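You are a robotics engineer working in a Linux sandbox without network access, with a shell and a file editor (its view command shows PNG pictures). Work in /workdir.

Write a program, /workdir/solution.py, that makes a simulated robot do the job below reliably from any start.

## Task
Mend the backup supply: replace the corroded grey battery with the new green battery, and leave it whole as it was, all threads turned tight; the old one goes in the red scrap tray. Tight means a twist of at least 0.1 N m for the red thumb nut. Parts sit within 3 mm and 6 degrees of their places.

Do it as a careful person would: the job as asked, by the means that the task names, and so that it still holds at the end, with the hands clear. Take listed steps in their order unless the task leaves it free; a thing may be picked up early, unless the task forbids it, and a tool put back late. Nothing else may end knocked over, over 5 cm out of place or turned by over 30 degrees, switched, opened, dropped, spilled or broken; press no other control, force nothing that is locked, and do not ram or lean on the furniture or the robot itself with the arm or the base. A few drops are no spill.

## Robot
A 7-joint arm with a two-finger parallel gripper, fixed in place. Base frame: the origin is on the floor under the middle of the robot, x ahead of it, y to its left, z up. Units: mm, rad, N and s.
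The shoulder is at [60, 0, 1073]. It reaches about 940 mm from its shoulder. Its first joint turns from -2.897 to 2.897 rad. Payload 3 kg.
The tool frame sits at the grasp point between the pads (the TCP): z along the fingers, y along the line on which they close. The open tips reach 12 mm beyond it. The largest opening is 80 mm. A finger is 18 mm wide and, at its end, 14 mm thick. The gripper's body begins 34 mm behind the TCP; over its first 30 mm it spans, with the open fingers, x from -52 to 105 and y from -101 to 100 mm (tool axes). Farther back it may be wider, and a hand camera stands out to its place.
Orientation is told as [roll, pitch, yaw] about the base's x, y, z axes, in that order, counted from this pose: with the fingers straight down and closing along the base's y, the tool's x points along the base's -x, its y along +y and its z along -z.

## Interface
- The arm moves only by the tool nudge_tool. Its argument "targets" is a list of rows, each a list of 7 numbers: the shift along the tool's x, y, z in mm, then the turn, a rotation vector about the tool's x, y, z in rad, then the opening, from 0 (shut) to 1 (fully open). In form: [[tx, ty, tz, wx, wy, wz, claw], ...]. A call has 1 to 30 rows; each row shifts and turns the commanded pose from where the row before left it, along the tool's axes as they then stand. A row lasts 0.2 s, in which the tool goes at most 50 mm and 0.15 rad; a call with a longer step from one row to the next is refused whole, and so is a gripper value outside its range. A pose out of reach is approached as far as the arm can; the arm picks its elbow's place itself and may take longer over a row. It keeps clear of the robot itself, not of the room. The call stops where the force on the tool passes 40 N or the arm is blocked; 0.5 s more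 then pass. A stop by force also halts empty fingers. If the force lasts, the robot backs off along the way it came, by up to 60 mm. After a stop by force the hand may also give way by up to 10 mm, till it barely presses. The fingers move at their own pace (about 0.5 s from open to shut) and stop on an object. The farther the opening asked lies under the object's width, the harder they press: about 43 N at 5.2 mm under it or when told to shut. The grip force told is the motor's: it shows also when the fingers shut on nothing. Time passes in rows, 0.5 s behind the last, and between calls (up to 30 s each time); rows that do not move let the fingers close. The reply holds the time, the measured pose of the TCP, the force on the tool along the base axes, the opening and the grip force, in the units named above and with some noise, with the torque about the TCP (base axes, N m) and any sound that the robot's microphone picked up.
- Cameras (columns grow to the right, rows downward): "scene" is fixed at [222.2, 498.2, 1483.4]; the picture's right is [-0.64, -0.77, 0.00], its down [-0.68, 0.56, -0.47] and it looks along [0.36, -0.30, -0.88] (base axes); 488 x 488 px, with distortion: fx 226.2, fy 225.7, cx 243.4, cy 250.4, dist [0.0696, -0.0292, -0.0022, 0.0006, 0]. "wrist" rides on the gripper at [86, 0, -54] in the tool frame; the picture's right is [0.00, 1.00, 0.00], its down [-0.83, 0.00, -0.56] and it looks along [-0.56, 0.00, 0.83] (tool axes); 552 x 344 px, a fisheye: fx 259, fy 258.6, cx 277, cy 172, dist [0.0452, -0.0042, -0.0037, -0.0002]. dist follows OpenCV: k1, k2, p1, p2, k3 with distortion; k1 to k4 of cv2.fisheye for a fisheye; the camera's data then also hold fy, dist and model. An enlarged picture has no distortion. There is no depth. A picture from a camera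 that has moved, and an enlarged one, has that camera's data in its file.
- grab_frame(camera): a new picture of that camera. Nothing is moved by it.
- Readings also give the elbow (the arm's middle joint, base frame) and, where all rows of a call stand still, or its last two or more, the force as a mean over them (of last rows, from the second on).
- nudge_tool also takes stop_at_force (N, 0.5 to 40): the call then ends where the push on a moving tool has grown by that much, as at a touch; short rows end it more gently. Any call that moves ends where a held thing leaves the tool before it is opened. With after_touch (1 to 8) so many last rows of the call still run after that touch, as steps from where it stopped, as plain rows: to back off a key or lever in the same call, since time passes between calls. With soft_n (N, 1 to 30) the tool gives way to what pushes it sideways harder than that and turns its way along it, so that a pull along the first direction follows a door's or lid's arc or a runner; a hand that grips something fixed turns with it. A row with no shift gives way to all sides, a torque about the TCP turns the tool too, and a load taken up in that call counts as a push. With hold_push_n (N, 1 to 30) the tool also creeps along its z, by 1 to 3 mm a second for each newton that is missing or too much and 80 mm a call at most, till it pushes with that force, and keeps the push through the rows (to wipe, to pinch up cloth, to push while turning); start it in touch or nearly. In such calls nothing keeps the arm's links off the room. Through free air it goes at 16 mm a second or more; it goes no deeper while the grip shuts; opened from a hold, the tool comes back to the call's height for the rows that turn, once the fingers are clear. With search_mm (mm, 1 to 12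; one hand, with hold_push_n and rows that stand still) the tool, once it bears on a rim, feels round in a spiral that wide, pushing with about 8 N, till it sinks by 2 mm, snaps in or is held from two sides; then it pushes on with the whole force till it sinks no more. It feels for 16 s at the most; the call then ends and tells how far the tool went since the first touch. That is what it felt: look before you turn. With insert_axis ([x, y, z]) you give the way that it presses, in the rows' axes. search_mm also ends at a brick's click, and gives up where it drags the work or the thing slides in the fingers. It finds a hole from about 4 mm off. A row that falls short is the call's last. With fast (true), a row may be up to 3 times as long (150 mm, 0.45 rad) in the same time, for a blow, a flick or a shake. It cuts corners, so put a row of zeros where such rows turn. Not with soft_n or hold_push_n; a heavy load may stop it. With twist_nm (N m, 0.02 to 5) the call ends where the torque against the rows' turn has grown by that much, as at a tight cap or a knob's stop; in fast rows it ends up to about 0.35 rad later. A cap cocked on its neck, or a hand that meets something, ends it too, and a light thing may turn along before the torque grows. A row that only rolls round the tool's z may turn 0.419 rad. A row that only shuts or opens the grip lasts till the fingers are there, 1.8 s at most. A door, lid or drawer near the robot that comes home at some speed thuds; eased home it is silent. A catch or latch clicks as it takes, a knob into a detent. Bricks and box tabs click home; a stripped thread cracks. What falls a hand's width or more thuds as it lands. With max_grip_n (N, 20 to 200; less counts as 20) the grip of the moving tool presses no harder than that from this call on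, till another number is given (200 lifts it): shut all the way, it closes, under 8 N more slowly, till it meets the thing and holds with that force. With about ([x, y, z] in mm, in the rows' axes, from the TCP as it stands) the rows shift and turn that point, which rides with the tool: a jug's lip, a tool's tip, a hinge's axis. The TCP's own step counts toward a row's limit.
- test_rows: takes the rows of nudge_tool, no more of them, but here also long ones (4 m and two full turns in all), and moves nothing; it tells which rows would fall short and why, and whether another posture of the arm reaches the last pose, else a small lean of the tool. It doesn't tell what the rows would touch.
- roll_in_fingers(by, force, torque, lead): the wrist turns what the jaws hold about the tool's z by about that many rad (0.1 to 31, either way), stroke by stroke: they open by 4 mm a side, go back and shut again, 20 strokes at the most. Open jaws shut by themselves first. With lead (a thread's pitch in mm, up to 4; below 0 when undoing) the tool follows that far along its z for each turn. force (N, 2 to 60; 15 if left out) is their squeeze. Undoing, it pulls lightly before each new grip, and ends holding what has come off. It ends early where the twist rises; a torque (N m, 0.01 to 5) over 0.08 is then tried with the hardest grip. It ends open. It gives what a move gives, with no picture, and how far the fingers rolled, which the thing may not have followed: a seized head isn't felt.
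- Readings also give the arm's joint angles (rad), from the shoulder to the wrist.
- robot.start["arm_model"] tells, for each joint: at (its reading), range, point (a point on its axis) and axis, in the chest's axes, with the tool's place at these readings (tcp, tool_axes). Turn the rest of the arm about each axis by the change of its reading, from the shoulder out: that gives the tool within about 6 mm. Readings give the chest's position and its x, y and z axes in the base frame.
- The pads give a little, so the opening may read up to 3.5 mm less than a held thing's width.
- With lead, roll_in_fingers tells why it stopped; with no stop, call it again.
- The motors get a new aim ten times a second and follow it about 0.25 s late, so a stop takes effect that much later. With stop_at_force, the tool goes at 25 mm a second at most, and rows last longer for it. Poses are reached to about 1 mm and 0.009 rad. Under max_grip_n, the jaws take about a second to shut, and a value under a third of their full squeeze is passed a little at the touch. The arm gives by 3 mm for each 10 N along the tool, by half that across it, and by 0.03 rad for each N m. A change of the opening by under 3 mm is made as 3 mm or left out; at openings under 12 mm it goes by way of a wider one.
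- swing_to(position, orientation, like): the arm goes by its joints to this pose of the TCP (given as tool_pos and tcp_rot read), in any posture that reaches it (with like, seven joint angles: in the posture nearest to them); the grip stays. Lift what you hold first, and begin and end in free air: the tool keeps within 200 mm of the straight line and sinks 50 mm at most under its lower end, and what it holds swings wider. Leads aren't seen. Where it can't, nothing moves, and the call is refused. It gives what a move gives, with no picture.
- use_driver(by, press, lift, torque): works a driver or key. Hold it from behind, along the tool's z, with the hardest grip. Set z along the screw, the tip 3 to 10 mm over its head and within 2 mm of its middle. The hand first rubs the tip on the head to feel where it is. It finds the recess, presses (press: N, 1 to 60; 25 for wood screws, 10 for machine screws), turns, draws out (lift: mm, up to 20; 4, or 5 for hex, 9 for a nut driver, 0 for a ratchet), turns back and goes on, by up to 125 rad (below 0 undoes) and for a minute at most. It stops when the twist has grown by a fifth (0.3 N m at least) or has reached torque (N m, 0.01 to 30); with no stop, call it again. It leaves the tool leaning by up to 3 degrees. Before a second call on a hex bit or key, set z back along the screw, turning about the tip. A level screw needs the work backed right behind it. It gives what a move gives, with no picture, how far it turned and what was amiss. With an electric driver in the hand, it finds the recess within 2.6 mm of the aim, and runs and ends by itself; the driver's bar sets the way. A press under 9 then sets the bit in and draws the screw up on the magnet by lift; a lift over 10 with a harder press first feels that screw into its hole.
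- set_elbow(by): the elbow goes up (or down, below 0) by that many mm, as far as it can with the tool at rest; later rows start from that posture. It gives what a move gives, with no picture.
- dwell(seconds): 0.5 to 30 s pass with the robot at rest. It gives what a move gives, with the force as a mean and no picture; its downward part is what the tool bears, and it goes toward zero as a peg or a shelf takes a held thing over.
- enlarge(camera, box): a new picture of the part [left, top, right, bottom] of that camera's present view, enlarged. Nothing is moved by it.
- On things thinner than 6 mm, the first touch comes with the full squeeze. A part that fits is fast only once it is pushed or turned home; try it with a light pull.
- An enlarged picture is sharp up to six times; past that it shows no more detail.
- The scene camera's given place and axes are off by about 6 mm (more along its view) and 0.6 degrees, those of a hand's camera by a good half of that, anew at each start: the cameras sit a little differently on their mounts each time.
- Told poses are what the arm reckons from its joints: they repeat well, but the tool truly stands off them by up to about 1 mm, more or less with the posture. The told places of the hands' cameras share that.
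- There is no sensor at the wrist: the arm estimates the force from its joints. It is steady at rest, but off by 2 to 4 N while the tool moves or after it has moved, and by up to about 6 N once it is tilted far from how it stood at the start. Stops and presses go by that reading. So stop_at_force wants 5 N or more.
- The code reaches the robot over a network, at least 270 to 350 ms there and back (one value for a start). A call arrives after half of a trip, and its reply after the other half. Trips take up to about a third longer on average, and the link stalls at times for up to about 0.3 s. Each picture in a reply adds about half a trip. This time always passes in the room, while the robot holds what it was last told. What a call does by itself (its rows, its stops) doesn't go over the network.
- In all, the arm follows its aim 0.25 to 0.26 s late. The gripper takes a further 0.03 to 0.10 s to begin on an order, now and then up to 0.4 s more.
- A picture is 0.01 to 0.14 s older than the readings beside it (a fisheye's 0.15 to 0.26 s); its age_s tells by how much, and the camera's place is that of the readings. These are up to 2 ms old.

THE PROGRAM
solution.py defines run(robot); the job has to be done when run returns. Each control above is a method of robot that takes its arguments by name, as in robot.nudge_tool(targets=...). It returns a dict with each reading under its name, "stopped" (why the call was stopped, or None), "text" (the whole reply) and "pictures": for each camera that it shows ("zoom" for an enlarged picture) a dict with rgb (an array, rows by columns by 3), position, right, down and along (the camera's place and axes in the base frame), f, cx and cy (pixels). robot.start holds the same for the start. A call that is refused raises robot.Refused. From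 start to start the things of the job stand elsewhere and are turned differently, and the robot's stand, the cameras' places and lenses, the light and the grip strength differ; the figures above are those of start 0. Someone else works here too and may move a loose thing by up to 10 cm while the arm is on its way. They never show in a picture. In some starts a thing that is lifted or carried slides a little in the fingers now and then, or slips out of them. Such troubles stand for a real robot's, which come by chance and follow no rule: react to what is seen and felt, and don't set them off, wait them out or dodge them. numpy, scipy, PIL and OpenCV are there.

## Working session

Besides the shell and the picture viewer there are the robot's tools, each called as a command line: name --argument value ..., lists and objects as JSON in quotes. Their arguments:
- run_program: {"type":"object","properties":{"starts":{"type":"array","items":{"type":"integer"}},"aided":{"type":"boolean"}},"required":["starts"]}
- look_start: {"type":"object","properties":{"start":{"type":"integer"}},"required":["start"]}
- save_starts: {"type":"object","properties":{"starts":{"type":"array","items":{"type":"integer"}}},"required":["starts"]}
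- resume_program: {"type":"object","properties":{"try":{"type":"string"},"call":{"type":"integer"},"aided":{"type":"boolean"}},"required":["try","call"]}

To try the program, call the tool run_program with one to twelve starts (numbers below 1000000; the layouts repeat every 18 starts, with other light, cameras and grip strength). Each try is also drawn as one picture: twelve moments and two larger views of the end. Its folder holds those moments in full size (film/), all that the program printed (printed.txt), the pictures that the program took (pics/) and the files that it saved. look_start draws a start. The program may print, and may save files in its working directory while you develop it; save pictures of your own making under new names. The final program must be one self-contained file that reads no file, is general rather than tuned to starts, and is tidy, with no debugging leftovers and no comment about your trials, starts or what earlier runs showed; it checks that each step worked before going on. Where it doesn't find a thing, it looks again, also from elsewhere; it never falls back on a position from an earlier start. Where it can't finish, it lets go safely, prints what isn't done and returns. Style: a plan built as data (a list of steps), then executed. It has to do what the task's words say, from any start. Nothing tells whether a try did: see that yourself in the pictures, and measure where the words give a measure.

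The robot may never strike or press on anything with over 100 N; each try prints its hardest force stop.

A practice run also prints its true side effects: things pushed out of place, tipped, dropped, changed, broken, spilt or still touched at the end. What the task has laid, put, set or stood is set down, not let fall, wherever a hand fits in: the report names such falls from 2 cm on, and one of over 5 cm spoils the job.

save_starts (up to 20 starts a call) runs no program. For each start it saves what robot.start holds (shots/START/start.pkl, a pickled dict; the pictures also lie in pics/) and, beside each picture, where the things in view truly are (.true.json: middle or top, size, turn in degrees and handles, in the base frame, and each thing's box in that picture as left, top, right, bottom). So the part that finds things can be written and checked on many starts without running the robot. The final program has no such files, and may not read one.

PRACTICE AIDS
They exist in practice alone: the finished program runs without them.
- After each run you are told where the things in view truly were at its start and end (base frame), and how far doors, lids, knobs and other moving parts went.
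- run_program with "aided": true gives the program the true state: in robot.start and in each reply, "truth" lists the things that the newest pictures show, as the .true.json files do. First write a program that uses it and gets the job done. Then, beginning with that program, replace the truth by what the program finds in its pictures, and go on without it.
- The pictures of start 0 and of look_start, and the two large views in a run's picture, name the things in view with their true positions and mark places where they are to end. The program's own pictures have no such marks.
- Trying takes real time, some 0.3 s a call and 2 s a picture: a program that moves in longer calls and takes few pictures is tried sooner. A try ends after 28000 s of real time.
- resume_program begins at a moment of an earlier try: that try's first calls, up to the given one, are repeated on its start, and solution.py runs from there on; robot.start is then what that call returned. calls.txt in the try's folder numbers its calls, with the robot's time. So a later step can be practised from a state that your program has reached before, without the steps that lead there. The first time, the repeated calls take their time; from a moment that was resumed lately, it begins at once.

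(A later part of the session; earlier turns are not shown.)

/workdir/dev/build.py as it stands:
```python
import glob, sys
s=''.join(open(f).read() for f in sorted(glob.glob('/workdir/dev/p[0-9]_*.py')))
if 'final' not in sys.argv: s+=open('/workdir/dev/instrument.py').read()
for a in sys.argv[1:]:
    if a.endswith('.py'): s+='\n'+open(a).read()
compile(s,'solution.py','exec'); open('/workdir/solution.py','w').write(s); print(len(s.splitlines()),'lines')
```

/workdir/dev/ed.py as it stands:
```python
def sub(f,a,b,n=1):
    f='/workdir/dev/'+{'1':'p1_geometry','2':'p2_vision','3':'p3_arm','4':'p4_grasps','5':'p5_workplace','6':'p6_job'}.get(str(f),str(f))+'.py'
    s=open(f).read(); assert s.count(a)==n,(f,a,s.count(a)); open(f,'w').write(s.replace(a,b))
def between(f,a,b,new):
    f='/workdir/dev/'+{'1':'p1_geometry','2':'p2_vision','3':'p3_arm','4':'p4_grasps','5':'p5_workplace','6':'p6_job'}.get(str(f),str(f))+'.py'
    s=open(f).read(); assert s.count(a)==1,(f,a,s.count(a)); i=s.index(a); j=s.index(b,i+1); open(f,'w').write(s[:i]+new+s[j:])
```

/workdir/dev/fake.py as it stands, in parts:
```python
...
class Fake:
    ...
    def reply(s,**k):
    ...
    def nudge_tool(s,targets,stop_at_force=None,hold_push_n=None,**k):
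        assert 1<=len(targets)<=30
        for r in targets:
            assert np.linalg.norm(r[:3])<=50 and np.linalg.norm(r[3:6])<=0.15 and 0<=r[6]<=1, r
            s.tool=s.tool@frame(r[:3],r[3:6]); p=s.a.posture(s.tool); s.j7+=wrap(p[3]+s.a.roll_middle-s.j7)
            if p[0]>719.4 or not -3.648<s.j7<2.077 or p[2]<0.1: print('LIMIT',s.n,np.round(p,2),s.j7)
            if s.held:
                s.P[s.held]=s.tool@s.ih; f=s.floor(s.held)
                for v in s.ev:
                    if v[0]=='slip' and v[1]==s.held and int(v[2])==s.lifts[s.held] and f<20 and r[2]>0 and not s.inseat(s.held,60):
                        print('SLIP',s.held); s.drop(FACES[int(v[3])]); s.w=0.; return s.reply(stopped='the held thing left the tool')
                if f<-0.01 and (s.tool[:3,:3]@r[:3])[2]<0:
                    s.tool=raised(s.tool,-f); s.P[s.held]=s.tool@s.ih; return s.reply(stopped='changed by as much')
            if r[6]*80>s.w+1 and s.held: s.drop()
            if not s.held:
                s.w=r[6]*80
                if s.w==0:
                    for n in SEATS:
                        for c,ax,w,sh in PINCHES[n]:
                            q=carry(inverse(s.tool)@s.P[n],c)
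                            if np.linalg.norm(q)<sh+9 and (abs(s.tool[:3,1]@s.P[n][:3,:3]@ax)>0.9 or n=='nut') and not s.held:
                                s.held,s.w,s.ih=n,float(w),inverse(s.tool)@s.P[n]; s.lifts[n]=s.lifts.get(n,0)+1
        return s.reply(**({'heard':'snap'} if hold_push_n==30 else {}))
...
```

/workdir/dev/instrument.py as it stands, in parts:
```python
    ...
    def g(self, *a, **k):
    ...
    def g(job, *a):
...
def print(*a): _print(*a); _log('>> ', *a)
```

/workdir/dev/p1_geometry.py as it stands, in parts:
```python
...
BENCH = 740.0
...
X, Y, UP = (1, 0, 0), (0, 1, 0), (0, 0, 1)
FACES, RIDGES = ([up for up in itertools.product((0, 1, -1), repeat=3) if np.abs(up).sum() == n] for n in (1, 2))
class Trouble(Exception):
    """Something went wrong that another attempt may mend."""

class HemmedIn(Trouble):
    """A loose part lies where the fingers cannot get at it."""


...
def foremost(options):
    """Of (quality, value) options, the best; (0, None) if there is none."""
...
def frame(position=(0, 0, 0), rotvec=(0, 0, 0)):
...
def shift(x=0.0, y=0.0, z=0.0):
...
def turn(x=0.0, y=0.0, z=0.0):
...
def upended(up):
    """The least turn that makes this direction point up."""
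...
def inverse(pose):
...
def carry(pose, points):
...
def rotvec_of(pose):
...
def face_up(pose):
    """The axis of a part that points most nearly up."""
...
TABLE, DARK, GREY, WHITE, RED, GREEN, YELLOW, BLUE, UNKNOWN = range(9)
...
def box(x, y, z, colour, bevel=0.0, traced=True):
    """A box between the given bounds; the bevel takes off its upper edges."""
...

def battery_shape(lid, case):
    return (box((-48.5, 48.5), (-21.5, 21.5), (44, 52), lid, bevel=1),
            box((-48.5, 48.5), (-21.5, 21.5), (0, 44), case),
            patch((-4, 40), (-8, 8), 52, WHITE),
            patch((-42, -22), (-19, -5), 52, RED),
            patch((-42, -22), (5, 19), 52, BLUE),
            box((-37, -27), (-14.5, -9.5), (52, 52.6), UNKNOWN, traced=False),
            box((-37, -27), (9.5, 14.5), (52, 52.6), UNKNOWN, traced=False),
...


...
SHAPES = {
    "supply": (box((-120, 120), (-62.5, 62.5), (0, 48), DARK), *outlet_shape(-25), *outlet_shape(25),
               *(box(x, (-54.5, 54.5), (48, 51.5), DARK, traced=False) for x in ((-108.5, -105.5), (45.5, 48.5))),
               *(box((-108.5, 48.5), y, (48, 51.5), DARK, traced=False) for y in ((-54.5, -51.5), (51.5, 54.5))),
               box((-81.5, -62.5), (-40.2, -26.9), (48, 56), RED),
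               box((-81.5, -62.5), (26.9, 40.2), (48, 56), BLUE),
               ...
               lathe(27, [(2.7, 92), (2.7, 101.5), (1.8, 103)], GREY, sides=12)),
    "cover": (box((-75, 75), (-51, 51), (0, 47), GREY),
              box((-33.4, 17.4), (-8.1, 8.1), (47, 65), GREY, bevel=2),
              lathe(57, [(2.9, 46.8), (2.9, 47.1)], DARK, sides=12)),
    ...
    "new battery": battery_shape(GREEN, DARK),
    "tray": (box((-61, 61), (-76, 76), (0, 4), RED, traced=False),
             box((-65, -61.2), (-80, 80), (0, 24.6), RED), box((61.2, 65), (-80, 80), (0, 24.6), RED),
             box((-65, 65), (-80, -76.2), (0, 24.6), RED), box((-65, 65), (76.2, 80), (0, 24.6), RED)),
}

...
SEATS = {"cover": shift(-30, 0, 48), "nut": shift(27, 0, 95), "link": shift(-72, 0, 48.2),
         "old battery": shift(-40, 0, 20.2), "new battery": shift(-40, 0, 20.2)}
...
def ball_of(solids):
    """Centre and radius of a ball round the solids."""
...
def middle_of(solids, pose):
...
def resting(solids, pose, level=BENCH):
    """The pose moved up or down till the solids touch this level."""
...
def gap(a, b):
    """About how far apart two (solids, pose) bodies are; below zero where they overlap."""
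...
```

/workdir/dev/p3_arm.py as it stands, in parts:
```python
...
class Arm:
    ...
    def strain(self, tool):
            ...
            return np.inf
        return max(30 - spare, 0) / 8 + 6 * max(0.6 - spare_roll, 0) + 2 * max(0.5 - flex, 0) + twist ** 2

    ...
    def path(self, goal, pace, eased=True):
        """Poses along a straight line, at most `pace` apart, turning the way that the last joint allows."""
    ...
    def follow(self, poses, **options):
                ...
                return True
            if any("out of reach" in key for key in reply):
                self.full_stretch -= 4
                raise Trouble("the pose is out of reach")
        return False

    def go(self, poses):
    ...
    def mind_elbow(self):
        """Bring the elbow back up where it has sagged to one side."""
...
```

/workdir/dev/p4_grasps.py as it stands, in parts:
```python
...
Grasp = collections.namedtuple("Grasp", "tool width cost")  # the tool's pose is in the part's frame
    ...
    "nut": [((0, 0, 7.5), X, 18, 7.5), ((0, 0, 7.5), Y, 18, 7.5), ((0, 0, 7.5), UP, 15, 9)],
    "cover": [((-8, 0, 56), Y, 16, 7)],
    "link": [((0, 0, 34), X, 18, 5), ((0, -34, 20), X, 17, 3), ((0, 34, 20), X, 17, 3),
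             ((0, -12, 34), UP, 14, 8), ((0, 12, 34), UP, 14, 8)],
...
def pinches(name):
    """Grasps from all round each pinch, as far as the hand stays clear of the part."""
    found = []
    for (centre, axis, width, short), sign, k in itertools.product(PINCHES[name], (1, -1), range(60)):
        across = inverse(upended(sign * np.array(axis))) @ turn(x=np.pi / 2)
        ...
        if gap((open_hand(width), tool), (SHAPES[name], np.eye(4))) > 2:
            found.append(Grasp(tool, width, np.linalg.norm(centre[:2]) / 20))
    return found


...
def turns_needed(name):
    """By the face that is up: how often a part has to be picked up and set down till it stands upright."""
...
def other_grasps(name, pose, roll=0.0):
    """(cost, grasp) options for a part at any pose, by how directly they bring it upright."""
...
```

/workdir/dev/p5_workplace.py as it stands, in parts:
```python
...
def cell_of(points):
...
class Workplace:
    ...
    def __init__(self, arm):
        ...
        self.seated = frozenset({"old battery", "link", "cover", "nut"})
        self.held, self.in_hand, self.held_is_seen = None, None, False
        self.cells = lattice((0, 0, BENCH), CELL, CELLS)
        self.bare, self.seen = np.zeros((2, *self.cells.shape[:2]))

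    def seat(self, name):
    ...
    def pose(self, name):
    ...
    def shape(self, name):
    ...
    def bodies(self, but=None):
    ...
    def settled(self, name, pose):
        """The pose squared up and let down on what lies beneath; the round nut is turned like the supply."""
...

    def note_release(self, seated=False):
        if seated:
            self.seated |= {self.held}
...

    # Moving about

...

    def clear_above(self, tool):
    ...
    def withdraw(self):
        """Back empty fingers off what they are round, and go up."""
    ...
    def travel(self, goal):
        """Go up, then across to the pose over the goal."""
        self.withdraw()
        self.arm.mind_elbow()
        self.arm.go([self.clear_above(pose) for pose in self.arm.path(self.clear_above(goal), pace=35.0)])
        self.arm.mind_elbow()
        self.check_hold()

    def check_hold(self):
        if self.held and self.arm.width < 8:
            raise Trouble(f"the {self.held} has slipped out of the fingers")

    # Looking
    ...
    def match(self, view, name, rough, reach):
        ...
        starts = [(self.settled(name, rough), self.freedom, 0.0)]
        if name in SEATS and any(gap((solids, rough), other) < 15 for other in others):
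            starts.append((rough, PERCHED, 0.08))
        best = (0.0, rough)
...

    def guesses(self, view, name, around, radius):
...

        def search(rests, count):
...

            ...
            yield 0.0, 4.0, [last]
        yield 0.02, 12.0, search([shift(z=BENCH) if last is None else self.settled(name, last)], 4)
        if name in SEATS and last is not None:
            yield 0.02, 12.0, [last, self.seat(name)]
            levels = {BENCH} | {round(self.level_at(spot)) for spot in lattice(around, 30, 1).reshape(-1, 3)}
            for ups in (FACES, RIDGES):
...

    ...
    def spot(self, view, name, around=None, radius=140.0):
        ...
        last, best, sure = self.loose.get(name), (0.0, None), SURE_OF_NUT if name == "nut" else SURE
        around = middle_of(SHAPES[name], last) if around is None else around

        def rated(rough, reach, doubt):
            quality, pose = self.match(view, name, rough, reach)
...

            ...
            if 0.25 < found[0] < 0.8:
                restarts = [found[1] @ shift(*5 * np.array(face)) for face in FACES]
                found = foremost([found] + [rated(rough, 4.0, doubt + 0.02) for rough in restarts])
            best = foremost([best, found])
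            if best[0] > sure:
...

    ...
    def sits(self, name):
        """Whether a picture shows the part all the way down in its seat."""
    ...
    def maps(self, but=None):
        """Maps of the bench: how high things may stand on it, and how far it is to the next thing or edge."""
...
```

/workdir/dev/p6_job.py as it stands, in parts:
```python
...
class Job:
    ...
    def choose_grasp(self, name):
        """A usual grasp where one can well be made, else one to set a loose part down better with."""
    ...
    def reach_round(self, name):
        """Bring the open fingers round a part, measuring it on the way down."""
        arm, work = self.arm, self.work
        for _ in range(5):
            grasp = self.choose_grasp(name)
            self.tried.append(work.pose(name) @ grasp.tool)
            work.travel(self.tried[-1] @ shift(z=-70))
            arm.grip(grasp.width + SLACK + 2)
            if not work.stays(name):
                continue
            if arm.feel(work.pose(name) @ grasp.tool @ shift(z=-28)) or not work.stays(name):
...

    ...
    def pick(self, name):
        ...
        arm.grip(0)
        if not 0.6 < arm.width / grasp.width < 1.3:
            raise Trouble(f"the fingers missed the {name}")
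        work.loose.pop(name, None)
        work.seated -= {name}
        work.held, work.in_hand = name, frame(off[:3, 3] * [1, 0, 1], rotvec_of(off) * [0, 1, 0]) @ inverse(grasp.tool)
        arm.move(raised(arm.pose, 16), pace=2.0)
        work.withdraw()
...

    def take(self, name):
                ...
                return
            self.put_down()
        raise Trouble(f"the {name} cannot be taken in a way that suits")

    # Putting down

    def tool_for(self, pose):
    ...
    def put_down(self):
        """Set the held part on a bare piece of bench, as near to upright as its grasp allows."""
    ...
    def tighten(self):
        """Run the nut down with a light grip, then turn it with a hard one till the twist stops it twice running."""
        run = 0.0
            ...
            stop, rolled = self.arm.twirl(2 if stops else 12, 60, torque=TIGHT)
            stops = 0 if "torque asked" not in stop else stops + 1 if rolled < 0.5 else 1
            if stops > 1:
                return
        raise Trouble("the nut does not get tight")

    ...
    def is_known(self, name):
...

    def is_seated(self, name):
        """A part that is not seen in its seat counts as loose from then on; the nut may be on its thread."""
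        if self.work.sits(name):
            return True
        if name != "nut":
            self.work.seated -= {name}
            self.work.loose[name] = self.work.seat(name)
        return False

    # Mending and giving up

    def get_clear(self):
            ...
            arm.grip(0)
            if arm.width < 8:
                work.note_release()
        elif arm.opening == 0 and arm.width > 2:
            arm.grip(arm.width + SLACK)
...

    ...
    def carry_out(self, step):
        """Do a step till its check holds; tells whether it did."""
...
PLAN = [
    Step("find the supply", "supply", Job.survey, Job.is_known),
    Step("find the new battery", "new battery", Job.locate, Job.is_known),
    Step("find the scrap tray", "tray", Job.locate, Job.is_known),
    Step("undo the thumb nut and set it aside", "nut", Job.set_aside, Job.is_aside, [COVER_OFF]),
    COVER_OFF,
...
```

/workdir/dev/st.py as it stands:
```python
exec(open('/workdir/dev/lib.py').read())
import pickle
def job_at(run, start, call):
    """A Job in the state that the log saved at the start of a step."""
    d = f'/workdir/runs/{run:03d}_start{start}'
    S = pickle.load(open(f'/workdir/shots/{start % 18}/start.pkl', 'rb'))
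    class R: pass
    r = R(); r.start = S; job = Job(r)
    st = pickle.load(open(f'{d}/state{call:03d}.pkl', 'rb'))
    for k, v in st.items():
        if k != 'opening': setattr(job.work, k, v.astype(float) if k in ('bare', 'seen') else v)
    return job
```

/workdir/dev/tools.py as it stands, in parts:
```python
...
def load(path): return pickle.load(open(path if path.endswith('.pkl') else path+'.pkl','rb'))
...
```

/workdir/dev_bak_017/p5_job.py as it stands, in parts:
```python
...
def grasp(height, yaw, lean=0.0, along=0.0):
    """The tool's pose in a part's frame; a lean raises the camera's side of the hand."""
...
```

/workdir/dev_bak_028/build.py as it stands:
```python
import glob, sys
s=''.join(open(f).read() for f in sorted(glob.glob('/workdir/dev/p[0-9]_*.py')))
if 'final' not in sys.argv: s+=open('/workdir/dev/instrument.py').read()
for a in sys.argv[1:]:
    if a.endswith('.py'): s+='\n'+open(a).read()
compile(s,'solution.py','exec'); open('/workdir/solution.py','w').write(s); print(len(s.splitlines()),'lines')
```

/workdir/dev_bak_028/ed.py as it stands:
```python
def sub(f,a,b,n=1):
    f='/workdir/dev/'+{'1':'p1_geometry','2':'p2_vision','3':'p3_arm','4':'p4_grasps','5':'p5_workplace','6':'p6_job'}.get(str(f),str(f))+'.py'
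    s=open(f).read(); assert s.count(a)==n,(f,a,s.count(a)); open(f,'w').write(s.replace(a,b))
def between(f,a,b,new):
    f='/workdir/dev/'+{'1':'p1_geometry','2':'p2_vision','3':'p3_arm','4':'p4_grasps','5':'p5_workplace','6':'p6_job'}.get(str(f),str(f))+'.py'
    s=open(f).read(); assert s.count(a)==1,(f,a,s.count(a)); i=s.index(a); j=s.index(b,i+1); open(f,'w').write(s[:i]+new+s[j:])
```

View /workdir/pics/m.png

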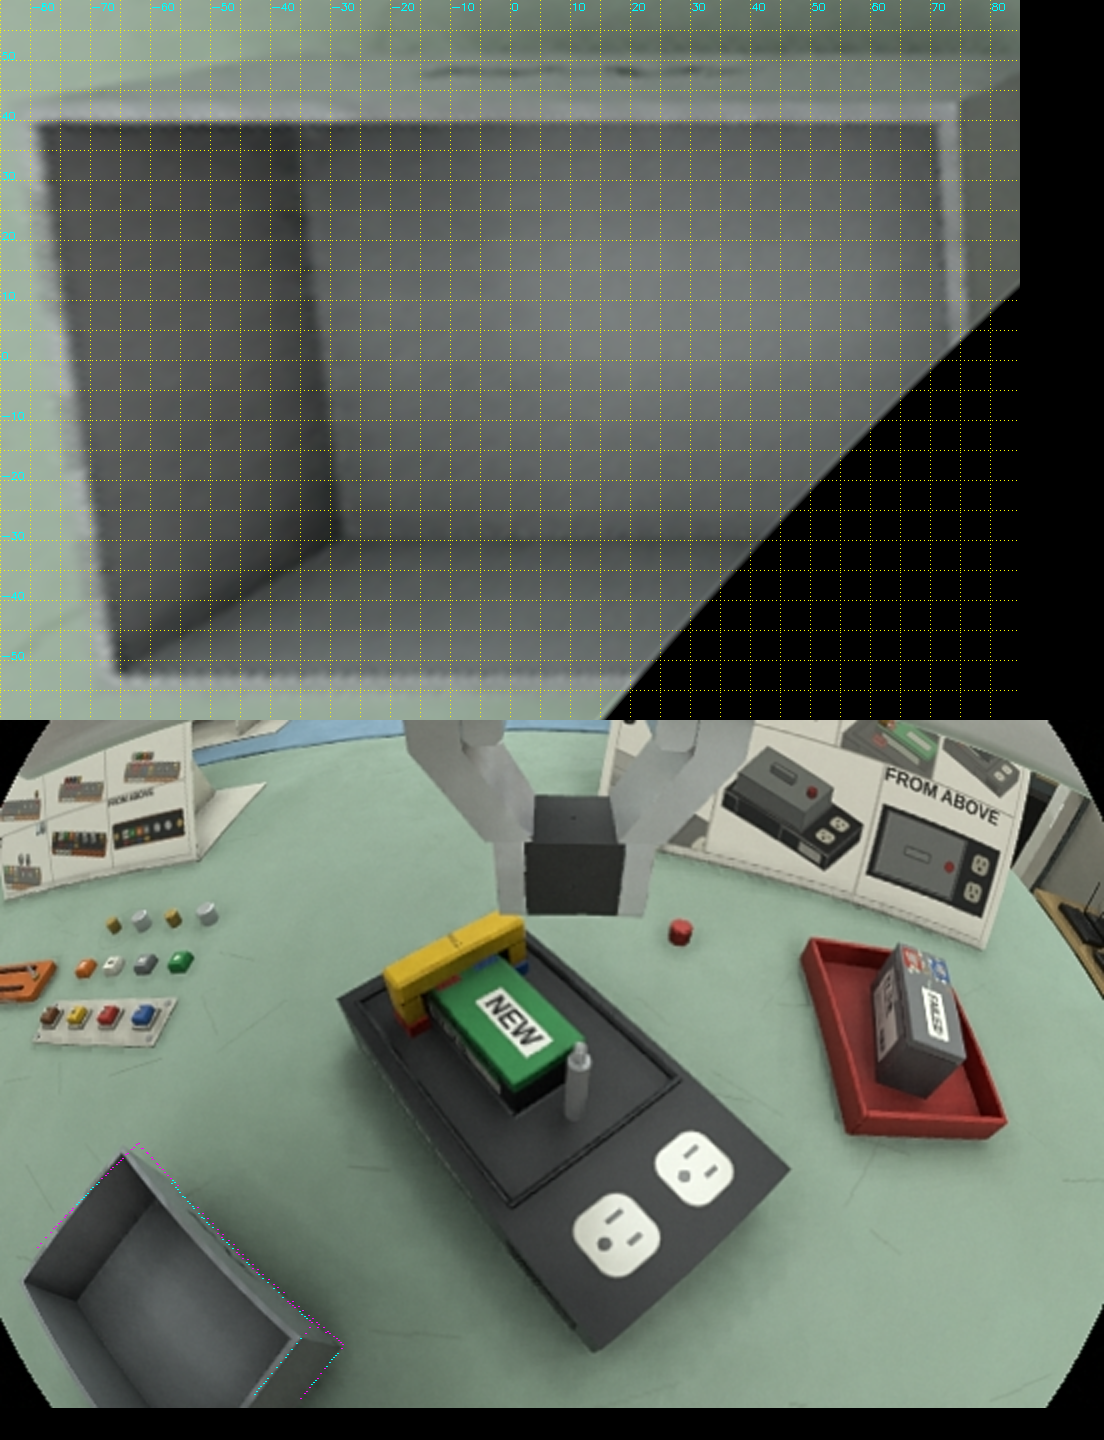

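```bash
cd /workdir && cat > /tmp/e4.py <<'EOF'
exec(open('/workdir/dev/ed.py').read())
sub(1,'''def battery_shape(lid, case):
''','''def walls(x, y, z, thickness, colour, traced=True):
    """Four walls just inside the given bounds."""
    def ends(low, high):
        return (low, low + thickness), (high - thickness, high)

    return (*(box(end, y, z, colour, traced=traced) for end in ends(*x)),
            *(box(x, end, z, colour, traced=traced) for end in ends(*y)))


def battery_shape(lid, case):
''')
sub(1,'''               *(box(x, (-54.5, 54.5), (48, 51.5), DARK, traced=False) for x in ((-108.5, -105.5), (45.5, 48.5))),
               *(box((-108.5, 48.5), y, (48, 51.5), DARK, traced=False) for y in ((-54.5, -51.5), (51.5, 54.5))),
''','''               *walls((-108.5, 48.5), (-54.5, 54.5), (48, 51.5), 3, DARK, traced=False),
''')
sub(1,'''    "cover": (box((-75, 75), (-51, 51), (0, 47), GREY),
''','''    "cover": (box((-75, 75), (-51, 51), (44, 47), GREY), *walls((-75, 75), (-51, 51), (0, 47), 3, GREY),
''')
sub(1,'''    "tray": (box((-61, 61), (-76, 76), (0, 4), RED, traced=False),
             box((-65, -61.2), (-80, 80), (0, 24.6), RED), box((61.2, 65), (-80, 80), (0, 24.6), RED),
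             box((-65, 65), (-80, -76.2), (0, 24.6), RED), box((-65, 65), (76.2, 80), (0, 24.6), RED)),
''','''    "tray": (box((-61, 61), (-76, 76), (0, 4), RED, traced=False), *walls((-65, 65), (-80, 80), (0, 24.6), 3.8, RED)),
''')
sub(1,'''class HemmedIn(Trouble):''','''class OutOfReach(Trouble):
    """The arm fell short of a pose."""


class HemmedIn(Trouble):''')
sub(3,'''            if any("out of reach" in key for key in reply):
                self.full_stretch -= 4
                raise Trouble("the pose is out of reach")
''','''            for why in (str(reply[key]) for key in reply if "out of reach" in key):
                self.full_stretch -= 4 * ("stretched" in why)
                raise OutOfReach("the pose is out of reach")
''')
sub(3,'''2 * max(0.5 - flex, 0) + twist ** 2''','''2 * max(0.5 - flex, 0) + twist ** 2 + twist ** 4''')
sub(4,'''    "cover": [((-8, 0, 56), Y, 16, 7)],
''','''    "cover": [((-8, 0, 56), Y, 16, 7), ((-8, 0, 56), X, 51, 7), ((0, -49.5, 12), Y, 3, 3), ((0, 49.5, 12), Y, 3, 3)],
''')
sub(5,'''        """Go up, then across to the pose over the goal."""
        self.withdraw()
        self.arm.mind_elbow()
        self.arm.go([self.clear_above(pose) for pose in self.arm.path(self.clear_above(goal), pace=35.0)])
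        self.arm.mind_elbow()
        self.check_hold()

    def check_hold(self):
        if self.held and self.arm.width < 8:
            raise Trouble(f"the {self.held} has slipped out of the fingers")
''','''        """Go up, then across to the pose over the goal; a raised elbow may help where the arm falls short."""
        self.withdraw()
        self.arm.mind_elbow()
        for _ in range(3):
            try:
                self.arm.go([self.clear_above(pose) for pose in self.arm.path(self.clear_above(goal), pace=35.0)])
                return self.check_hold()
            except OutOfReach:
                continue
            finally:
                self.arm.mind_elbow()
        raise OutOfReach("the arm cannot get there")

    def has_slipped(self):
        return bool(self.held) and self.arm.width < min(8, self.held_width - 4)

    def check_hold(self):
        if self.has_slipped():
            raise Trouble(f"the {self.held} has slipped out of the fingers")
''')
sub(5,'''        self.held, self.in_hand, self.held_is_seen = None, None, False
''','''        self.held, self.in_hand, self.held_width, self.held_is_seen = None, None, 0.0, False
''')
sub(5,'''    def note_release(self, seated=False):
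''','''    def note_hold(self, name, in_hand):
        self.loose.pop(name, None)
        self.seated -= {name}
        self.held, self.in_hand, self.held_width = name, in_hand, self.arm.width

    def note_release(self, seated=False):
''')
sub(6,'''        if not 0.6 < arm.width / grasp.width < 1.3:
''','''        if abs(arm.width - grasp.width) > max(4, 0.35 * grasp.width):
''')
sub(6,'''        work.loose.pop(name, None)
        work.seated -= {name}
        work.held, work.in_hand = name, frame(off[:3, 3] * [1, 0, 1], rotvec_of(off) * [0, 1, 0]) @ inverse(grasp.tool)
''','''        work.note_hold(name, frame(off[:3, 3] * [1, 0, 1], rotvec_of(off) * [0, 1, 0]) @ inverse(grasp.tool))
''')
sub(6,'''            if arm.width < 8:
                work.note_release()
''','''            if work.has_slipped():
                work.note_release()
''')
sub(6,'''with a hard one till the twist stops it twice running."""''','''with a hard one till the twist keeps stopping it."""''')
sub(6,'''            stops = 0 if "torque asked" not in stop else stops + 1 if rolled < 0.5 else 1
            if stops > 1:
''','''            if "torque asked" in stop:
                stops += 2 if stops and rolled < 0.5 else 1
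            if stops > 2:
''')
sub(5,'''        if name in SEATS and any(gap((solids, rough), other) < 15 for other in others):
''','''        if name in SEATS and (face_up(rough) != UP or any(gap((solids, rough), other) < 15 for other in others)):
''')
sub(5,'''        yield 0.02, 12.0, search([shift(z=BENCH) if last is None else self.settled(name, last)], 4)
        if name in SEATS and last is not None:
            yield 0.02, 12.0, [last, self.seat(name)]
''','''            yield 0.02, 12.0, [last]
        yield 0.02, 12.0, search([shift(z=BENCH) if last is None else self.settled(name, last)], 4)
        if name in SEATS and last is not None:
            yield 0.02, 12.0, [self.seat(name)]
''')
sub(5,'''                restarts = [found[1] @ shift(*5 * np.array(face)) for face in FACES]
                found = foremost([found] + [rated(rough, 4.0, doubt + 0.02) for rough in restarts])
''','''                restarts = [found[1] @ shift(*stride * np.array(face)) for face in FACES]
                found = foremost([found] + [rated(rough, 0.8 * stride, doubt + 0.02) for rough in restarts])
''')
sub(5,'''        around = middle_of(SHAPES[name], last) if around is None else around
''','''        around = middle_of(SHAPES[name], last) if around is None else around
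        stride = max(5, ball_of(SHAPES[name])[1] / 9)
''')
EOF
python3 /tmp/e4.py; cat > /tmp/g1.py <<'EOF'
exec(open('/workdir/dev/lib.py').read())
import time
for n in SEATS:
    t=time.time(); print(n,len(pinches(n)),turns_needed(n),round(time.time()-t,1))
    for f in FACES:
        P=resting(SHAPES[n],upended(f)); t=time.time(); o=sorted(other_grasps(n,P),key=lambda o:o[0])
        print('   ',f,len(o),[(round(c,1),g.width,round(float(np.arccos(-(P@g.tool)[2,2])),2)) for c,g in o[:8:2]],round(time.time()-t,2))
EOF
python3 /tmp/g1.py | sed 's/np.float64//g'
```

```text
cover 76 {(-1, 0, 0): 1, (0, 0, 1): 0, (1, 0, 0): 1, (0, 1, 0): 1, (0, -1, 0): 1, (0, 0, -1): 2} 0.2
    (0, 0, 1) 28 [((0.4), 16, 0.0), ((0.4), 51, 0.0), ((0.4), 51, 0.1), ((0.4), 16, 0.1)] 0.01
    (0, 0, -1) 48 [((25.0), 3, 0.63), ((25.0), 3, 0.63), ((25.2), 3, 0.52), ((25.2), 3, 0.52)] 0.01
    (0, 1, 0) 2 [((3.8), 51, 1.26)] 0.0
    (0, -1, 0) 2 [((3.8), 51, 1.26)] 0.0
    (1, 0, 0) 14 [((3.8), 16, 1.26), ((26.0), 3, 0.94), ((26.9), 3, 1.05), ((26.9), 3, 1.05)] 0.0
    (-1, 0, 0) 14 [((3.8), 16, 1.26), ((26.0), 3, 0.94), ((26.9), 3, 1.05), ((26.9), 3, 1.05)] 0.0
nut 360 {(0, 1, 0): 1, (0, 0, 1): 0, (0, -1, 0): 1, (0, 0, -1): 2, (-1, 0, 0): 1, (1, 0, 0): 1} 0.4
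    (0, 0, 1) 48 [((0.0), 18, 0.0), ((0.0), 18, 0.0), ((0.0), 18, 0.1), ((0.0), 18, 0.1)] 0.05
    (0, 0, -1) 48 [((25.0), 18, 0.21), ((25.0), 18, 0.21), ((25.2), 18, 0.31), ((25.2), 18, 0.31)] 0.05
    (0, 1, 0) 56 [((4.0), 18, 0.31), ((4.5), 18, 0.21), ((4.9), 18, 0.63), ((5.2), 18, 0.84)] 0.05
    (0, -1, 0) 56 [((4.0), 18, 0.31), ((4.5), 18, 0.21), ((4.9), 18, 0.63), ((5.2), 18, 0.84)] 0.05
    (1, 0, 0) 56 [((4.0), 18, 0.31), ((4.5), 18, 0.21), ((4.9), 18, 0.63), ((5.2), 18, 0.84)] 0.05
    (-1, 0, 0) 56 [((4.0), 18, 0.31), ((4.5), 18, 0.21), ((4.9), 18, 0.63), ((5.2), 18, 0.84)] 0.05
link 310 {(0, 1, 0): 1, (0, 0, 1): 0, (0, -1, 0): 1, (0, 0, -1): 2, (-1, 0, 0): 2, (1, 0, 0): 2} 0.2
    (0, 0, 1) 78 [((0.0), 18, 0.0), ((0.0), 18, 0.1), ((0.0), 18, 0.1), ((0.2), 18, 0.21)] 0.02
    (0, 0, -1) 58 [((24.2), 17, 0.84), ((24.2), 17, 0.73), ((24.3), 17, 0.94), ((24.3), 17, 0.63)] 0.02
    (0, 1, 0) 73 [((2.5), 18, 0.73), ((2.6), 18, 0.63), ((3.0), 18, 1.15), ((4.2), 17, 0.84)] 0.02
    (0, -1, 0) 73 [((2.5), 18, 0.73), ((2.6), 18, 0.63), ((3.0), 18, 1.15), ((4.2), 17, 0.84)] 0.02
    (1, 0, 0) 46 [((23.8), 14, 0.42), ((24.0), 14, 0.31), ((24.4), 14, 0.21), ((24.7), 14, 0.52)] 0.02
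    (-1, 0, 0) 46 [((23.8), 14, 0.42), ((24.0), 14, 0.31), ((24.4), 14, 0.21), ((24.7), 14, 0.52)] 0.02
old battery 104 {(0, 0, -1): 2, (-1, 0, 0): 1, (0, 0, 1): 0, (1, 0, 0): 1, (0, 1, 0): 2, (0, -1, 0): 2} 0.1
    (0, 0, 1) 26 [((0.0), 43, 0.0), ((0.0), 43, 0.1), ((0.0), 43, 0.1), ((0.2), 43, 0.21)] 0.01
    (0, 0, -1) 22 [((22.7), 43, 0.52), ((23.0), 43, 0.42), ((23.4), 43, 0.31), ((23.8), 43, 0.21)] 0.01
    (0, 1, 0) 26 [((22.6), 52, 0.63), ((22.7), 52, 0.52), ((23.0), 52, 0.42), ((23.4), 52, 0.31)] 0.01
    (0, -1, 0) 26 [((22.6), 52, 0.63), ((22.7), 52, 0.52), ((23.0), 52, 0.42), ((23.4), 52, 0.31)] 0.01
    (1, 0, 0) 21 [((2.6), 43, 0.94), ((3.0), 43, 1.15), ((3.8), 43, 1.36), ((20.0), 43, 0.0)] 0.01
    (-1, 0, 0) 21 [((2.6), 43, 0.94), ((3.0), 43, 1.15), ((3.8), 43, 1.36), ((20.0), 43, 0.0)] 0.01
new battery 104 {(0, 0, -1): 2, (-1, 0, 0): 1, (0, 0, 1): 0, (1, 0, 0): 1, (0, 1, 0): 2, (0, -1, 0): 2} 0.1
    (0, 0, 1) 26 [((0.0), 43, 0.0), ((0.0), 43, 0.1), ((0.0), 43, 0.1), ((0.2), 43, 0.21)] 0.01
    (0, 0, -1) 22 [((22.7), 43, 0.52), ((23.0), 43, 0.42), ((23.4), 43, 0.31), ((23.8), 43, 0.21)] 0.01
    (0, 1, 0) 26 [((22.6), 52, 0.63), ((22.7), 52, 0.52), ((23.0), 52, 0.42), ((23.4), 52, 0.31)] 0.01
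    (0, -1, 0) 26 [((22.6), 52, 0.63), ((22.7), 52, 0.52), ((23.0), 52, 0.42), ((23.4), 52, 0.31)] 0.01
    (1, 0, 0) 21 [((2.6), 43, 0.94), ((3.0), 43, 1.15), ((3.8), 43, 1.36), ((20.0), 43, 0.0)] 0.01
    (-1, 0, 0) 21 [((2.6), 43, 0.94), ((3.0), 43, 1.15), ((3.8), 43, 1.36), ((20.0), 43, 0.0)] 0.01
```

```bash
cd /workdir && python3 - <<'EOF'
exec(open('/workdir/dev/ed.py').read())
sub(4,'''    "cover": [((-8, 0, 56), Y, 16, 7), ((-8, 0, 56), X, 51, 7), ((0, -49.5, 12), Y, 3, 3), ((0, 49.5, 12), Y, 3, 3)],
''','''    "cover": [((-8, 0, 56), Y, 16, 7), ((-8, 0, 56), X, 51, 7), ((0, -49.5, 12), Y, 3, 3), ((0, 49.5, 12), Y, 3, 3),
              ((-73.5, 0, 12), X, 3, 3), ((73.5, 0, 12), X, 3, 3)],
''')
EOF
cat > dev/mc.py <<'EOF'
"""mc.py SEED N: how often a dropped part cannot be grasped"""
exec(open('/workdir/dev/st.py').read())
import re, time
rng=np.random.default_rng(int(sys.argv[1])); N=int(sys.argv[2]); cases=[]
PART={'undo':'nut','lift':'cover','pull':'link','put the old':'old battery','put the new':'new battery','plug':'link','put the cover':'cover','turn':'nut'}
for d in glob.glob('/workdir/runs/02[789]_start*'):
    seen=set()
    for t,c in re.findall(r'== (.*) \(call (\d+)',open(d+'/log.txt').read()):
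        k=[k for k in PART if t.startswith(k)]
        if k and t not in seen: seen.add(t); cases.append((int(d.split('/')[-1][:3]),int(d.split('start')[1]),int(c),k[0]))
cases.sort()
ODDS={'nut':[.2,.2,.1,.1,.2,.2],'link':[.15,.05,.05,.05,.35,.35],'cover':[.6,.2,.05,.05,.05,.05],'old battery':[.3,.1,.25,.25,.05,.05],'new battery':[.3,.1,.25,.25,.05,.05]}
res=collections.defaultdict(list); bad=[]
for i in range(N):
    run_,st,c,k=cases[rng.integers(len(cases))]; n=PART[k]; job=job_at(run_,st,c); w=job.work
    if w.held: continue
    was=w.pose(n); w.seated-={n}; w.loose.pop(n,None); others=w.bodies(); face=FACES[rng.choice(6,p=ODDS[n])]
    for _ in range(200):
        xy=w.seat(n)[:2,3]+rng.normal(0,90,2); R=turn(z=rng.uniform(-4,4))@upended(face)
        P=resting(SHAPES[n],shift(*xy)@shift(*-middle_of(SHAPES[n],R)[:2])@R); g=min(gap((SHAPES[n],P),o) for o in others)
        if g>0 and w.maps()[1][cell_of(middle_of(SHAPES[n],P))]>0 or 0<g<15: break
    w.loose[n]=P
    try: job.choose_grasp(n); ok=True
    except HemmedIn: ok=False
    res[n].append(ok)
    if not ok:
        near=sorted((round(gap((SHAPES[n],P),(w.shape(m),w.loose[m]))),m) for m in w.loose if m!=n)[:2]
        bad.append((run_,st,c,n,P)); print(k,face,'r %.0f'%np.linalg.norm(P[:2,3]-job.arm.shoulder[:2]),near,'cover on' if 'cover' in w.seated else '')
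print({n:(len(v)-sum(v),len(v)) for n,v in res.items()}); pickle.dump(bad,open('/tmp/bad%s.pkl'%sys.argv[1],'wb'))
EOF
export OMP_NUM_THREADS=1; (time python3 dev/mc.py 1 200 > /tmp/mc1.txt) 2>&1 | grep real & python3 dev/mc.py 2 200 > /tmp/mc2.txt; wait; sort /tmp/mc1.txt /tmp/mc2.txt
```

```text
real	0m58.021s
lift (0, 0, 1) r 985 [(46, 'new battery'), (141, 'supply')] 
lift (0, 1, 0) r 312 [(20, 'supply'), (143, 'new battery')] 
lift (0, 1, 0) r 566 [(23, 'supply'), (53, 'new battery')] 
plug (-1, 0, 0) r 626 [(2, 'supply'), (166, 'tray')] 
plug (1, 0, 0) r 579 [(8, 'supply'), (129, 'nut')] 
pull (-1, 0, 0) r 690 [(26, 'new battery'), (27, 'supply')] 
pull (1, 0, 0) r 426 [(5, 'cover'), (79, 'supply')] 
pull (1, 0, 0) r 457 [(14, 'supply'), (61, 'new battery')] 
pull (1, 0, 0) r 530 [(17, 'supply'), (68, 'cover')] 
pull (1, 0, 0) r 559 [(6, 'supply'), (21, 'cover')] 
pull (1, 0, 0) r 593 [(35, 'new battery'), (46, 'supply')] 
pull (1, 0, 0) r 620 [(19, 'supply'), (45, 'new battery')] 
put the cover (-1, 0, 0) r 761 [(20, 'tray'), (30, 'old battery')] 
put the cover (0, -1, 0) r 577 [(70, 'supply'), (328, 'nut')] 
put the new (0, -1, 0) r 327 [(12, 'supply'), (130, 'cover')] 
put the new (0, -1, 0) r 897 [(30, 'supply'), (172, 'tray')] 
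put the old (0, -1, 0) r 274 [(10, 'supply'), (70, 'cover')] 
put the old (0, -1, 0) r 442 [(15, 'supply'), (30, 'new battery')] 
put the old (0, -1, 0) r 888 [(26, 'supply'), (55, 'new battery')] 
put the old (0, 0, -1) r 611 [(10, 'supply'), (36, 'cover')] 
put the old (0, 1, 0) r 642 [(1, 'supply'), (39, 'cover')] 
put the old (0, 1, 0) r 675 [(3, 'cover'), (38, 'new battery')] 
turn (-1, 0, 0) r 363 [(29, 'supply'), (293, 'tray')] cover on
turn (0, -1, 0) r 272 [(63, 'supply'), (247, 'tray')] cover on
turn (0, -1, 0) r 739 [(5, 'supply'), (143, 'tray')] cover on
turn (0, 0, -1) r 673 [(4, 'supply'), (271, 'tray')] cover on
turn (0, 0, -1) r 714 [(14, 'supply'), (124, 'tray')] cover on
turn (0, 0, -1) r 725 [(27, 'supply'), (195, 'tray')] cover on
turn (0, 0, 1) r 544 [(17, 'supply'), (196, 'tray')] cover on
undo (-1, 0, 0) r 560 [(7, 'supply'), (83, 'tray')] cover on
undo (-1, 0, 0) r 710 [(4, 'supply'), (119, 'tray')] cover on
undo (0, 0, -1) r 386 [(22, 'supply'), (258, 'tray')] cover on
undo (0, 0, -1) r 498 [(21, 'supply'), (63, 'tray')] cover on
undo (0, 0, 1) r 706 [(9, 'supply'), (188, 'new battery')] cover on
undo (0, 0, 1) r 738 [(36, 'supply'), (65, 'new battery')] cover on
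undo (0, 1, 0) r 726 [(3, 'supply'), (46, 'tray')] cover on
undo (1, 0, 0) r 725 [(2, 'supply'), (137, 'tray')] cover on
{'cover': (1, 49), 'new battery': (0, 18), 'link': (5, 56), 'old battery': (5, 28), 'nut': (6, 49)}
{'cover': (4, 58), 'link': (4, 54), 'new battery': (2, 22), 'old battery': (1, 22), 'nut': (9, 44)}
```

```bash
cd /workdir && python3 - <<'EOF'
exec(open('/workdir/dev/ed.py').read())
between(4,'# For a part that lies badly','TIPPED =','''# For a part that lies badly: where it can be pinched, across which axis, how wide, and how far the TCP stays short.
BATTERY_PINCHES = [pinch for x in (0, -25, 25) for pinch in (((x, 0, 26), Y, 43, 17), ((x, 0, 26), UP, 52, 15))]
PINCHES = {
    "nut": [((0, 0, 7.5), X, 18, 7.5), ((0, 0, 7.5), Y, 18, 7.5), ((0, 0, 7.5), UP, 15, 9)],
    "cover": [((-8, 0, 56), Y, 16, 7), ((-8, 0, 56), X, 51, 7), ((0, -49.5, 12), Y, 3, 3), ((0, 49.5, 12), Y, 3, 3),
              ((-73.5, 0, 12), X, 3, 3), ((73.5, 0, 12), X, 3, 3)],
    "link": [((0, 0, 34), X, 18, 5), ((0, -34, 20), X, 17, 3), ((0, 34, 20), X, 17, 3),
             ((0, -12, 34), UP, 14, 8), ((0, 12, 34), UP, 14, 8),
             ((0, -34, 15), Y, 11, 8), ((0, 34, 15), Y, 11, 8), ((0, -34, 20.5), UP, 41, 8), ((0, 34, 20.5), UP, 41, 8)],
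    "old battery": BATTERY_PINCHES,
    "new battery": BATTERY_PINCHES,
}
''')
EOF
export OMP_NUM_THREADS=1; (time python3 dev/mc.py 1 200 > /tmp/mc1.txt) 2>&1 | grep real & python3 dev/mc.py 2 200 > /tmp/mc2.txt; wait; sort /tmp/mc1.txt /tmp/mc2.txt | grep -v "cover on"
```

```text
real	1m27.153s
lift (0, 0, 1) r 985 [(46, 'new battery'), (141, 'supply')] 
lift (0, 1, 0) r 312 [(20, 'supply'), (143, 'new battery')] 
lift (0, 1, 0) r 566 [(23, 'supply'), (53, 'new battery')] 
put the cover (-1, 0, 0) r 761 [(20, 'tray'), (30, 'old battery')] 
put the cover (0, -1, 0) r 577 [(70, 'supply'), (328, 'nut')] 
put the new (0, -1, 0) r 897 [(30, 'supply'), (172, 'tray')] 
{'cover': (1, 49), 'new battery': (0, 18), 'link': (0, 56), 'old battery': (0, 28), 'nut': (6, 49)}
{'cover': (4, 58), 'link': (0, 54), 'new battery': (1, 22), 'old battery': (0, 22), 'nut': (9, 44)}
```

```bash
cd /workdir && python3 - <<'EOF'
exec(open('/workdir/dev/ed.py').read())
between(4,'# For a part that lies badly','TIPPED =','''# For a part that lies badly: where and across which axis it can be pinched, and how far the TCP stays short of there.
Pinch = collections.namedtuple("Pinch", "centre axis width short cost")
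BATTERY_PINCHES = [Pinch((x, 0, 26), axis, width, width / 2 - 5 - 6 * axis[2], abs(x) / 5)
                   for x in (0, -25, 25) for axis, width in ((Y, 43), (UP, 52))]
PINCHES = {
    "nut": [Pinch((0, 0, 7.5), X, 18, 7.5, 0), Pinch((0, 0, 7.5), Y, 18, 7.5, 0), Pinch((0, 0, 7.5), UP, 15, 9, 0)],
    "cover": [Pinch((-8, 0, 56), Y, 16, 7, 0), Pinch((-8, 0, 56), X, 51, 7, 1),
              *(Pinch((0, y, 12), Y, 3, 3, 3) for y in (-49.5, 49.5)),
              *(Pinch((x, 0, 12), X, 3, 3, 4) for x in (-73.5, 73.5))],
    "link": [Pinch((0, 0, 34), X, 18, 5, 0), *(Pinch((0, y, 34), UP, 14, 8, 0.6) for y in (-12, 12)),
             *(pinch for y in (-34, 34) for pinch in (Pinch((0, y, 20), X, 17, 3, 1.7), Pinch((0, y, 15), Y, 11, 8, 3),
                                                      Pinch((0, y, 20.5), UP, 41, 8, 4)))],
    "old battery": BATTERY_PINCHES,
    "new battery": BATTERY_PINCHES,
}
''')
sub(4,'''BATTERY_PINCHES = [Pinch((x, 0, 26), axis, width, width / 2 - 5 - 6 * axis[2], abs(x) / 5)
                   for x in (0, -25, 25) for axis, width in ((Y, 43), (UP, 52))]
''','''BATTERY_PINCHES = [Pinch((x, 0, 26), axis, width, short, abs(x) / 5)
                   for x in (0, -25, 25) for axis, width, short in ((Y, 43, 17), (UP, 52, 14))]
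''')
sub(4,'for (centre, axis, width, short), sign, k in','for (centre, axis, width, short, cost), sign, k in')
sub(4,'Grasp(tool, width, np.linalg.norm(centre[:2]) / 20)','Grasp(tool, width, cost)')
EOF
cat > dev/resume.py <<'EOF'

# ================================================================ DEV ONLY: go on from a saved step
def run(robot):
    import json, re
    run_, st, call = json.load(open('/workdir/dev/resume.json'))
    d = f'/workdir/runs/{run_:03d}_start{st}'
    S = _pk.load(open(f'/workdir/shots/{st % 18}/start.pkl', 'rb'))
    robot.start = {**S, **robot.start, 'pictures': S['pictures']}
    job = Job(robot); state = _pk.load(open(f'{d}/state{call:03d}.pkl', 'rb'))
    for k, v in state.items():
        if k != 'opening': setattr(job.work, k, v.astype(float) if k in ('bare', 'seen') else v)
    job.arm.opening = state['opening']
    title = re.findall(rf'== (.*) \(call {call},', open(d + '/log.txt').read())[-1]
    for step in PLAN[[s.title for s in PLAN].index(title):]:
        if not job.carry_out(step): print('FAILED', step.title); return
    print('Done')
EOF
python3 dev/build.py && (python3 dev/fake.py 10 slip:cover:1:5 > /tmp/f3.txt 2>&1 & python3 dev/fake.py 5 slip:nut:1:5 slip:link:2:0 "slip:old battery:1:2" > /tmp/f8.txt 2>&1; wait; tail -n 12 /tmp/f3.txt /tmp/f8.txt | sed 's/np.float64//g'); python3 -c "
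exec(open('/workdir/dev/lib.py').read()); print(FACES)"
```

```text
1715 lines
==> /tmp/f3.txt <==
Tried to undo the thumb nut and set it aside, but too many values to unpack (expected 4).
Tried to undo the thumb nut and set it aside, but too many values to unpack (expected 4).
Tried to undo the thumb nut and set it aside, but too many values to unpack (expected 4).
Tried to undo the thumb nut and set it aside, but too many values to unpack (expected 4).
Tried to undo the thumb nut and set it aside, but too many values to unpack (expected 4).
Tried to undo the thumb nut and set it aside, but too many values to unpack (expected 4).
Not done: undo the thumb nut and set it aside; lift off the cover; pull out the link; put the old battery in the scrap tray; put the new battery in; plug the link in; put the cover on; turn the thumb nut on tight; make sure of the old battery in the tray; take the hand clear.
10 calls 70 cpu 21 {'cover': (0.0), 'nut': (5.1), 'link': (0.0), 'old battery': (0.0), 'new battery': (211.9)} -1.0 {}

==> /tmp/f8.txt <==
Tried to undo the thumb nut and set it aside, but too many values to unpack (expected 4).
Tried to undo the thumb nut and set it aside, but too many values to unpack (expected 4).
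Tried to undo the thumb nut and set it aside, but too many values to unpack (expected 4).
Tried to undo the thumb nut and set it aside, but too many values to unpack (expected 4).
Tried to undo the thumb nut and set it aside, but too many values to unpack (expected 4).
Tried to undo the thumb nut and set it aside, but too many values to unpack (expected 4).
Not done: undo the thumb nut and set it aside; lift off the cover; pull out the link; put the old battery in the scrap tray; put the new battery in; plug the link in; put the cover on; turn the thumb nut on tight; make sure of the old battery in the tray; take the hand clear.
5 calls 72 cpu 20 {'cover': (0.0), 'nut': (5.1), 'link': (0.0), 'old battery': (0.0), 'new battery': (170.8)} -1.0 {}
[(0, 0, 1), (0, 0, -1), (0, 1, 0), (0, -1, 0), (1, 0, 0), (-1, 0, 0)]
```

```bash
cd /workdir && python3 - <<'EOF'
s=open('/workdir/dev/fake.py').read()
s=s.replace("for c,ax,w,sh in PINCHES[n]:","for c,ax,w,sh,_ in sorted(PINCHES[n],key=lambda p:abs(carry(inverse(s.tool)@s.P[n],p[0])[:2]).sum()):")
open('/workdir/dev/fake.py','w').write(s)
EOF
(python3 dev/fake.py 10 slip:cover:1:1 > /tmp/f3.txt 2>&1 & python3 dev/fake.py 5 slip:nut:1:1 slip:link:2:4 "slip:old battery:1:2" > /tmp/f8.txt 2>&1; wait; tail -n 12 /tmp/f3.txt /tmp/f8.txt | sed 's/np.float64//g')
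```

```text
==> /tmp/f3.txt <==
SLIP cover
Tried to lift off the cover, but the part has slipped out of the fingers.
Done: the new battery is in, the supply is closed, and the old battery is in the scrap tray.
10 calls 231 cpu 85 {'cover': (0.3), 'nut': (0.3), 'link': (0.1), 'old battery': (273.9), 'new battery': (0.2)} 38.0 {'nut': 2, 'cover': 4, 'link': 2, 'old battery': 1, 'new battery': 2}

==> /tmp/f8.txt <==
SLIP nut
Tried to undo the thumb nut and set it aside, but the part has slipped out of the fingers.
SLIP old battery
Tried to put the old battery in the scrap tray, but the part has slipped out of the fingers.
Tried to turn the thumb nut on tight, but the check does not bear it out.
Tried to turn the thumb nut on tight, but the fingers missed the nut.
Tried to turn the thumb nut on tight, but the check does not bear it out.
Tried to turn the thumb nut on tight, but the fingers missed the nut.
Tried to turn the thumb nut on tight, but the check does not bear it out.
Tried to turn the thumb nut on tight, but the fingers missed the nut.
Not done: turn the thumb nut on tight; make sure of the old battery in the tray; take the hand clear.
5 calls 304 cpu 112 {'cover': (0.3), 'nut': (5.1), 'link': (0.1), 'old battery': (365.4), 'new battery': (0.2)} -1.0 {'nut': 4, 'cover': 2, 'link': 2, 'old battery': 3, 'new battery': 2}
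```

```bash
cd /workdir && python3 - <<'EOF'
exec(open('/workdir/dev/ed.py').read())
between(6,'''    def is_seated(self, name):
''','''    # Mending and giving up''','''    def is_seated(self, name):
        """A part that is not seen in its seat counts as loose from then on."""
        if not self.work.sits(name):
            self.work.note_loose(name, self.work.seat(name))
        return name in self.work.seated

''')
between(5,'''    def note_release(self, seated=False):
''','''    # Moving about''','''    def note_seated(self, name):
        self.loose.pop(name, None)
        self.seated |= {name}

    def note_loose(self, name, pose):
        self.seated -= {name}
        self.confirmed.discard(name)
        self.loose[name] = pose

    def note_release(self, seated=False):
        if seated:
            self.note_seated(self.held)
        else:
            self.note_loose(self.held, self.settled(self.held, self.pose(self.held)))
        self.held = None

''')
sub(6,'''        arm, work = self.arm, self.work
        grasp = self.reach_round(name)
        off = inverse(arm.pose) @ work.pose(name) @ grasp.tool
        if name == "nut" and name in work.seated:
''','''        arm, work = self.arm, self.work
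        on_stud = name == "nut" and np.linalg.norm((work.pose(name) - work.seat(name))[:2, 3]) < 5
        if on_stud:
            work.note_seated(name)
        grasp = self.reach_round(name)
        off = inverse(arm.pose) @ work.pose(name) @ grasp.tool
        if on_stud:
''')
sub(6,'''            self.put_down()
        if self.is_known(name):
''','''            self.put_down()
        if name in self.work.seated:
            self.is_seated(name)
        if self.is_known(name):
''')
EOF
python3 dev/build.py && (python3 dev/fake.py 12 slip:cover:1:2 > /tmp/f3.txt 2>&1 & python3 dev/fake.py 5 slip:nut:1:3 slip:link:2:4 "slip:old battery:1:2" > /tmp/f8.txt 2>&1; wait; tail -n 12 /tmp/f3.txt /tmp/f8.txt | sed 's/np.float64//g'); python3 dev/build.py dev/drops.py
```

```text
1725 lines
Still running in the background as job /tmp/bash_jobs.1000/f1d685b7ca1b (pid 6343).
```

```bash
cd /workdir && ps aux | grep fake | head; tail -n 5 /tmp/f3.txt /tmp/f8.txt; tail -n 12 /tmp/fake12/log.txt | cut -c1-200; tail -n 3 /tmp/fake5/log.txt | cut -c1-200
```

```text
agent     6372  0.0  0.0   4320  2560 ?        S    10:51   0:00 grep fake
==> /tmp/f3.txt <==
SLIP cover
Tried to lift off the cover, but the part has slipped out of the fingers.
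Done: the new battery is in, the supply is closed, and the old battery is in the scrap tray.
12 calls 193 cpu 55 {'cover': np.float64(0.2), 'nut': np.float64(0.1), 'link': np.float64(0.2), 'old battery': np.float64(292.2), 'new battery': np.float64(0.0)} 38.0 {'nut': 2, 'cover': 3, 'link': 2, 'old battery': 1, 'new battery': 1}

==> /tmp/f8.txt <==
  #189 picture 47 wrist
      match supply reach 4.0 q 0.99 sups 99 [522.9 295.0 740.0|0.0 -0.0 -42.0] moved 0.06  (0.1s)
      in seat [-0.0 -0.0 0.0|0.0 0.0 -0.0] sup 100
== make sure of the old battery in the tray (call 189, t 189)
  #190 t190 nudge {'n': 13, 'sum': [-137.75, 30.03, -65.1, 0.0, 0.0, -1.15], 'o': 36} -> [691.9, 277.1, 960.0] [0.0, 0.0, 0.413] FNone MNone w36.0 j357 [0.0, 0.0, 0.0]  
  #191 picture 48 wrist
      match tray reach 4.0 q 0.92 sups 92 [785.1 318.0 740.1|-0.0 0.0 135.0] moved 0.01  (0.1s)
  #192 picture 49 wrist
      match old battery reach 4.0 q 0.97 sups 97/97 [785.1 317.8 744.1|0.0 0.0 15.1] moved 0.03  (0.1s)
== take the hand clear (call 192, t 192)
  #193 t193 nudge {'n': 10, 'sum': [191.14, 89.69, 0.0, 0.0, 0.0, -0.15], 'o': 36} -> [480.7, 268.1, 960.0] [0.0, 0.0, 0.568] FNone MNone w36.0 j357 [0.0, 0.0, -0.0]  
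>>  Done: the new battery is in, the supply is closed, and the old battery is in the scrap tray.
      match nut reach 12.0 q 0.00 sups 0 [782.2 219.8 843.1|0.0 0.0 154.0] moved 0.00  (0.0s)
      match nut reach 12.0 q 0.00 sups 0 [782.2 219.8 843.1|0.0 0.0 -116.0] moved 0.00  (0.0s)
      match nut reach 12.0 q 0.00 sups 0/0 [582.7 360.6 835.1|0.0 -0.0 -46.0] moved 0.00  (0.0s)
```

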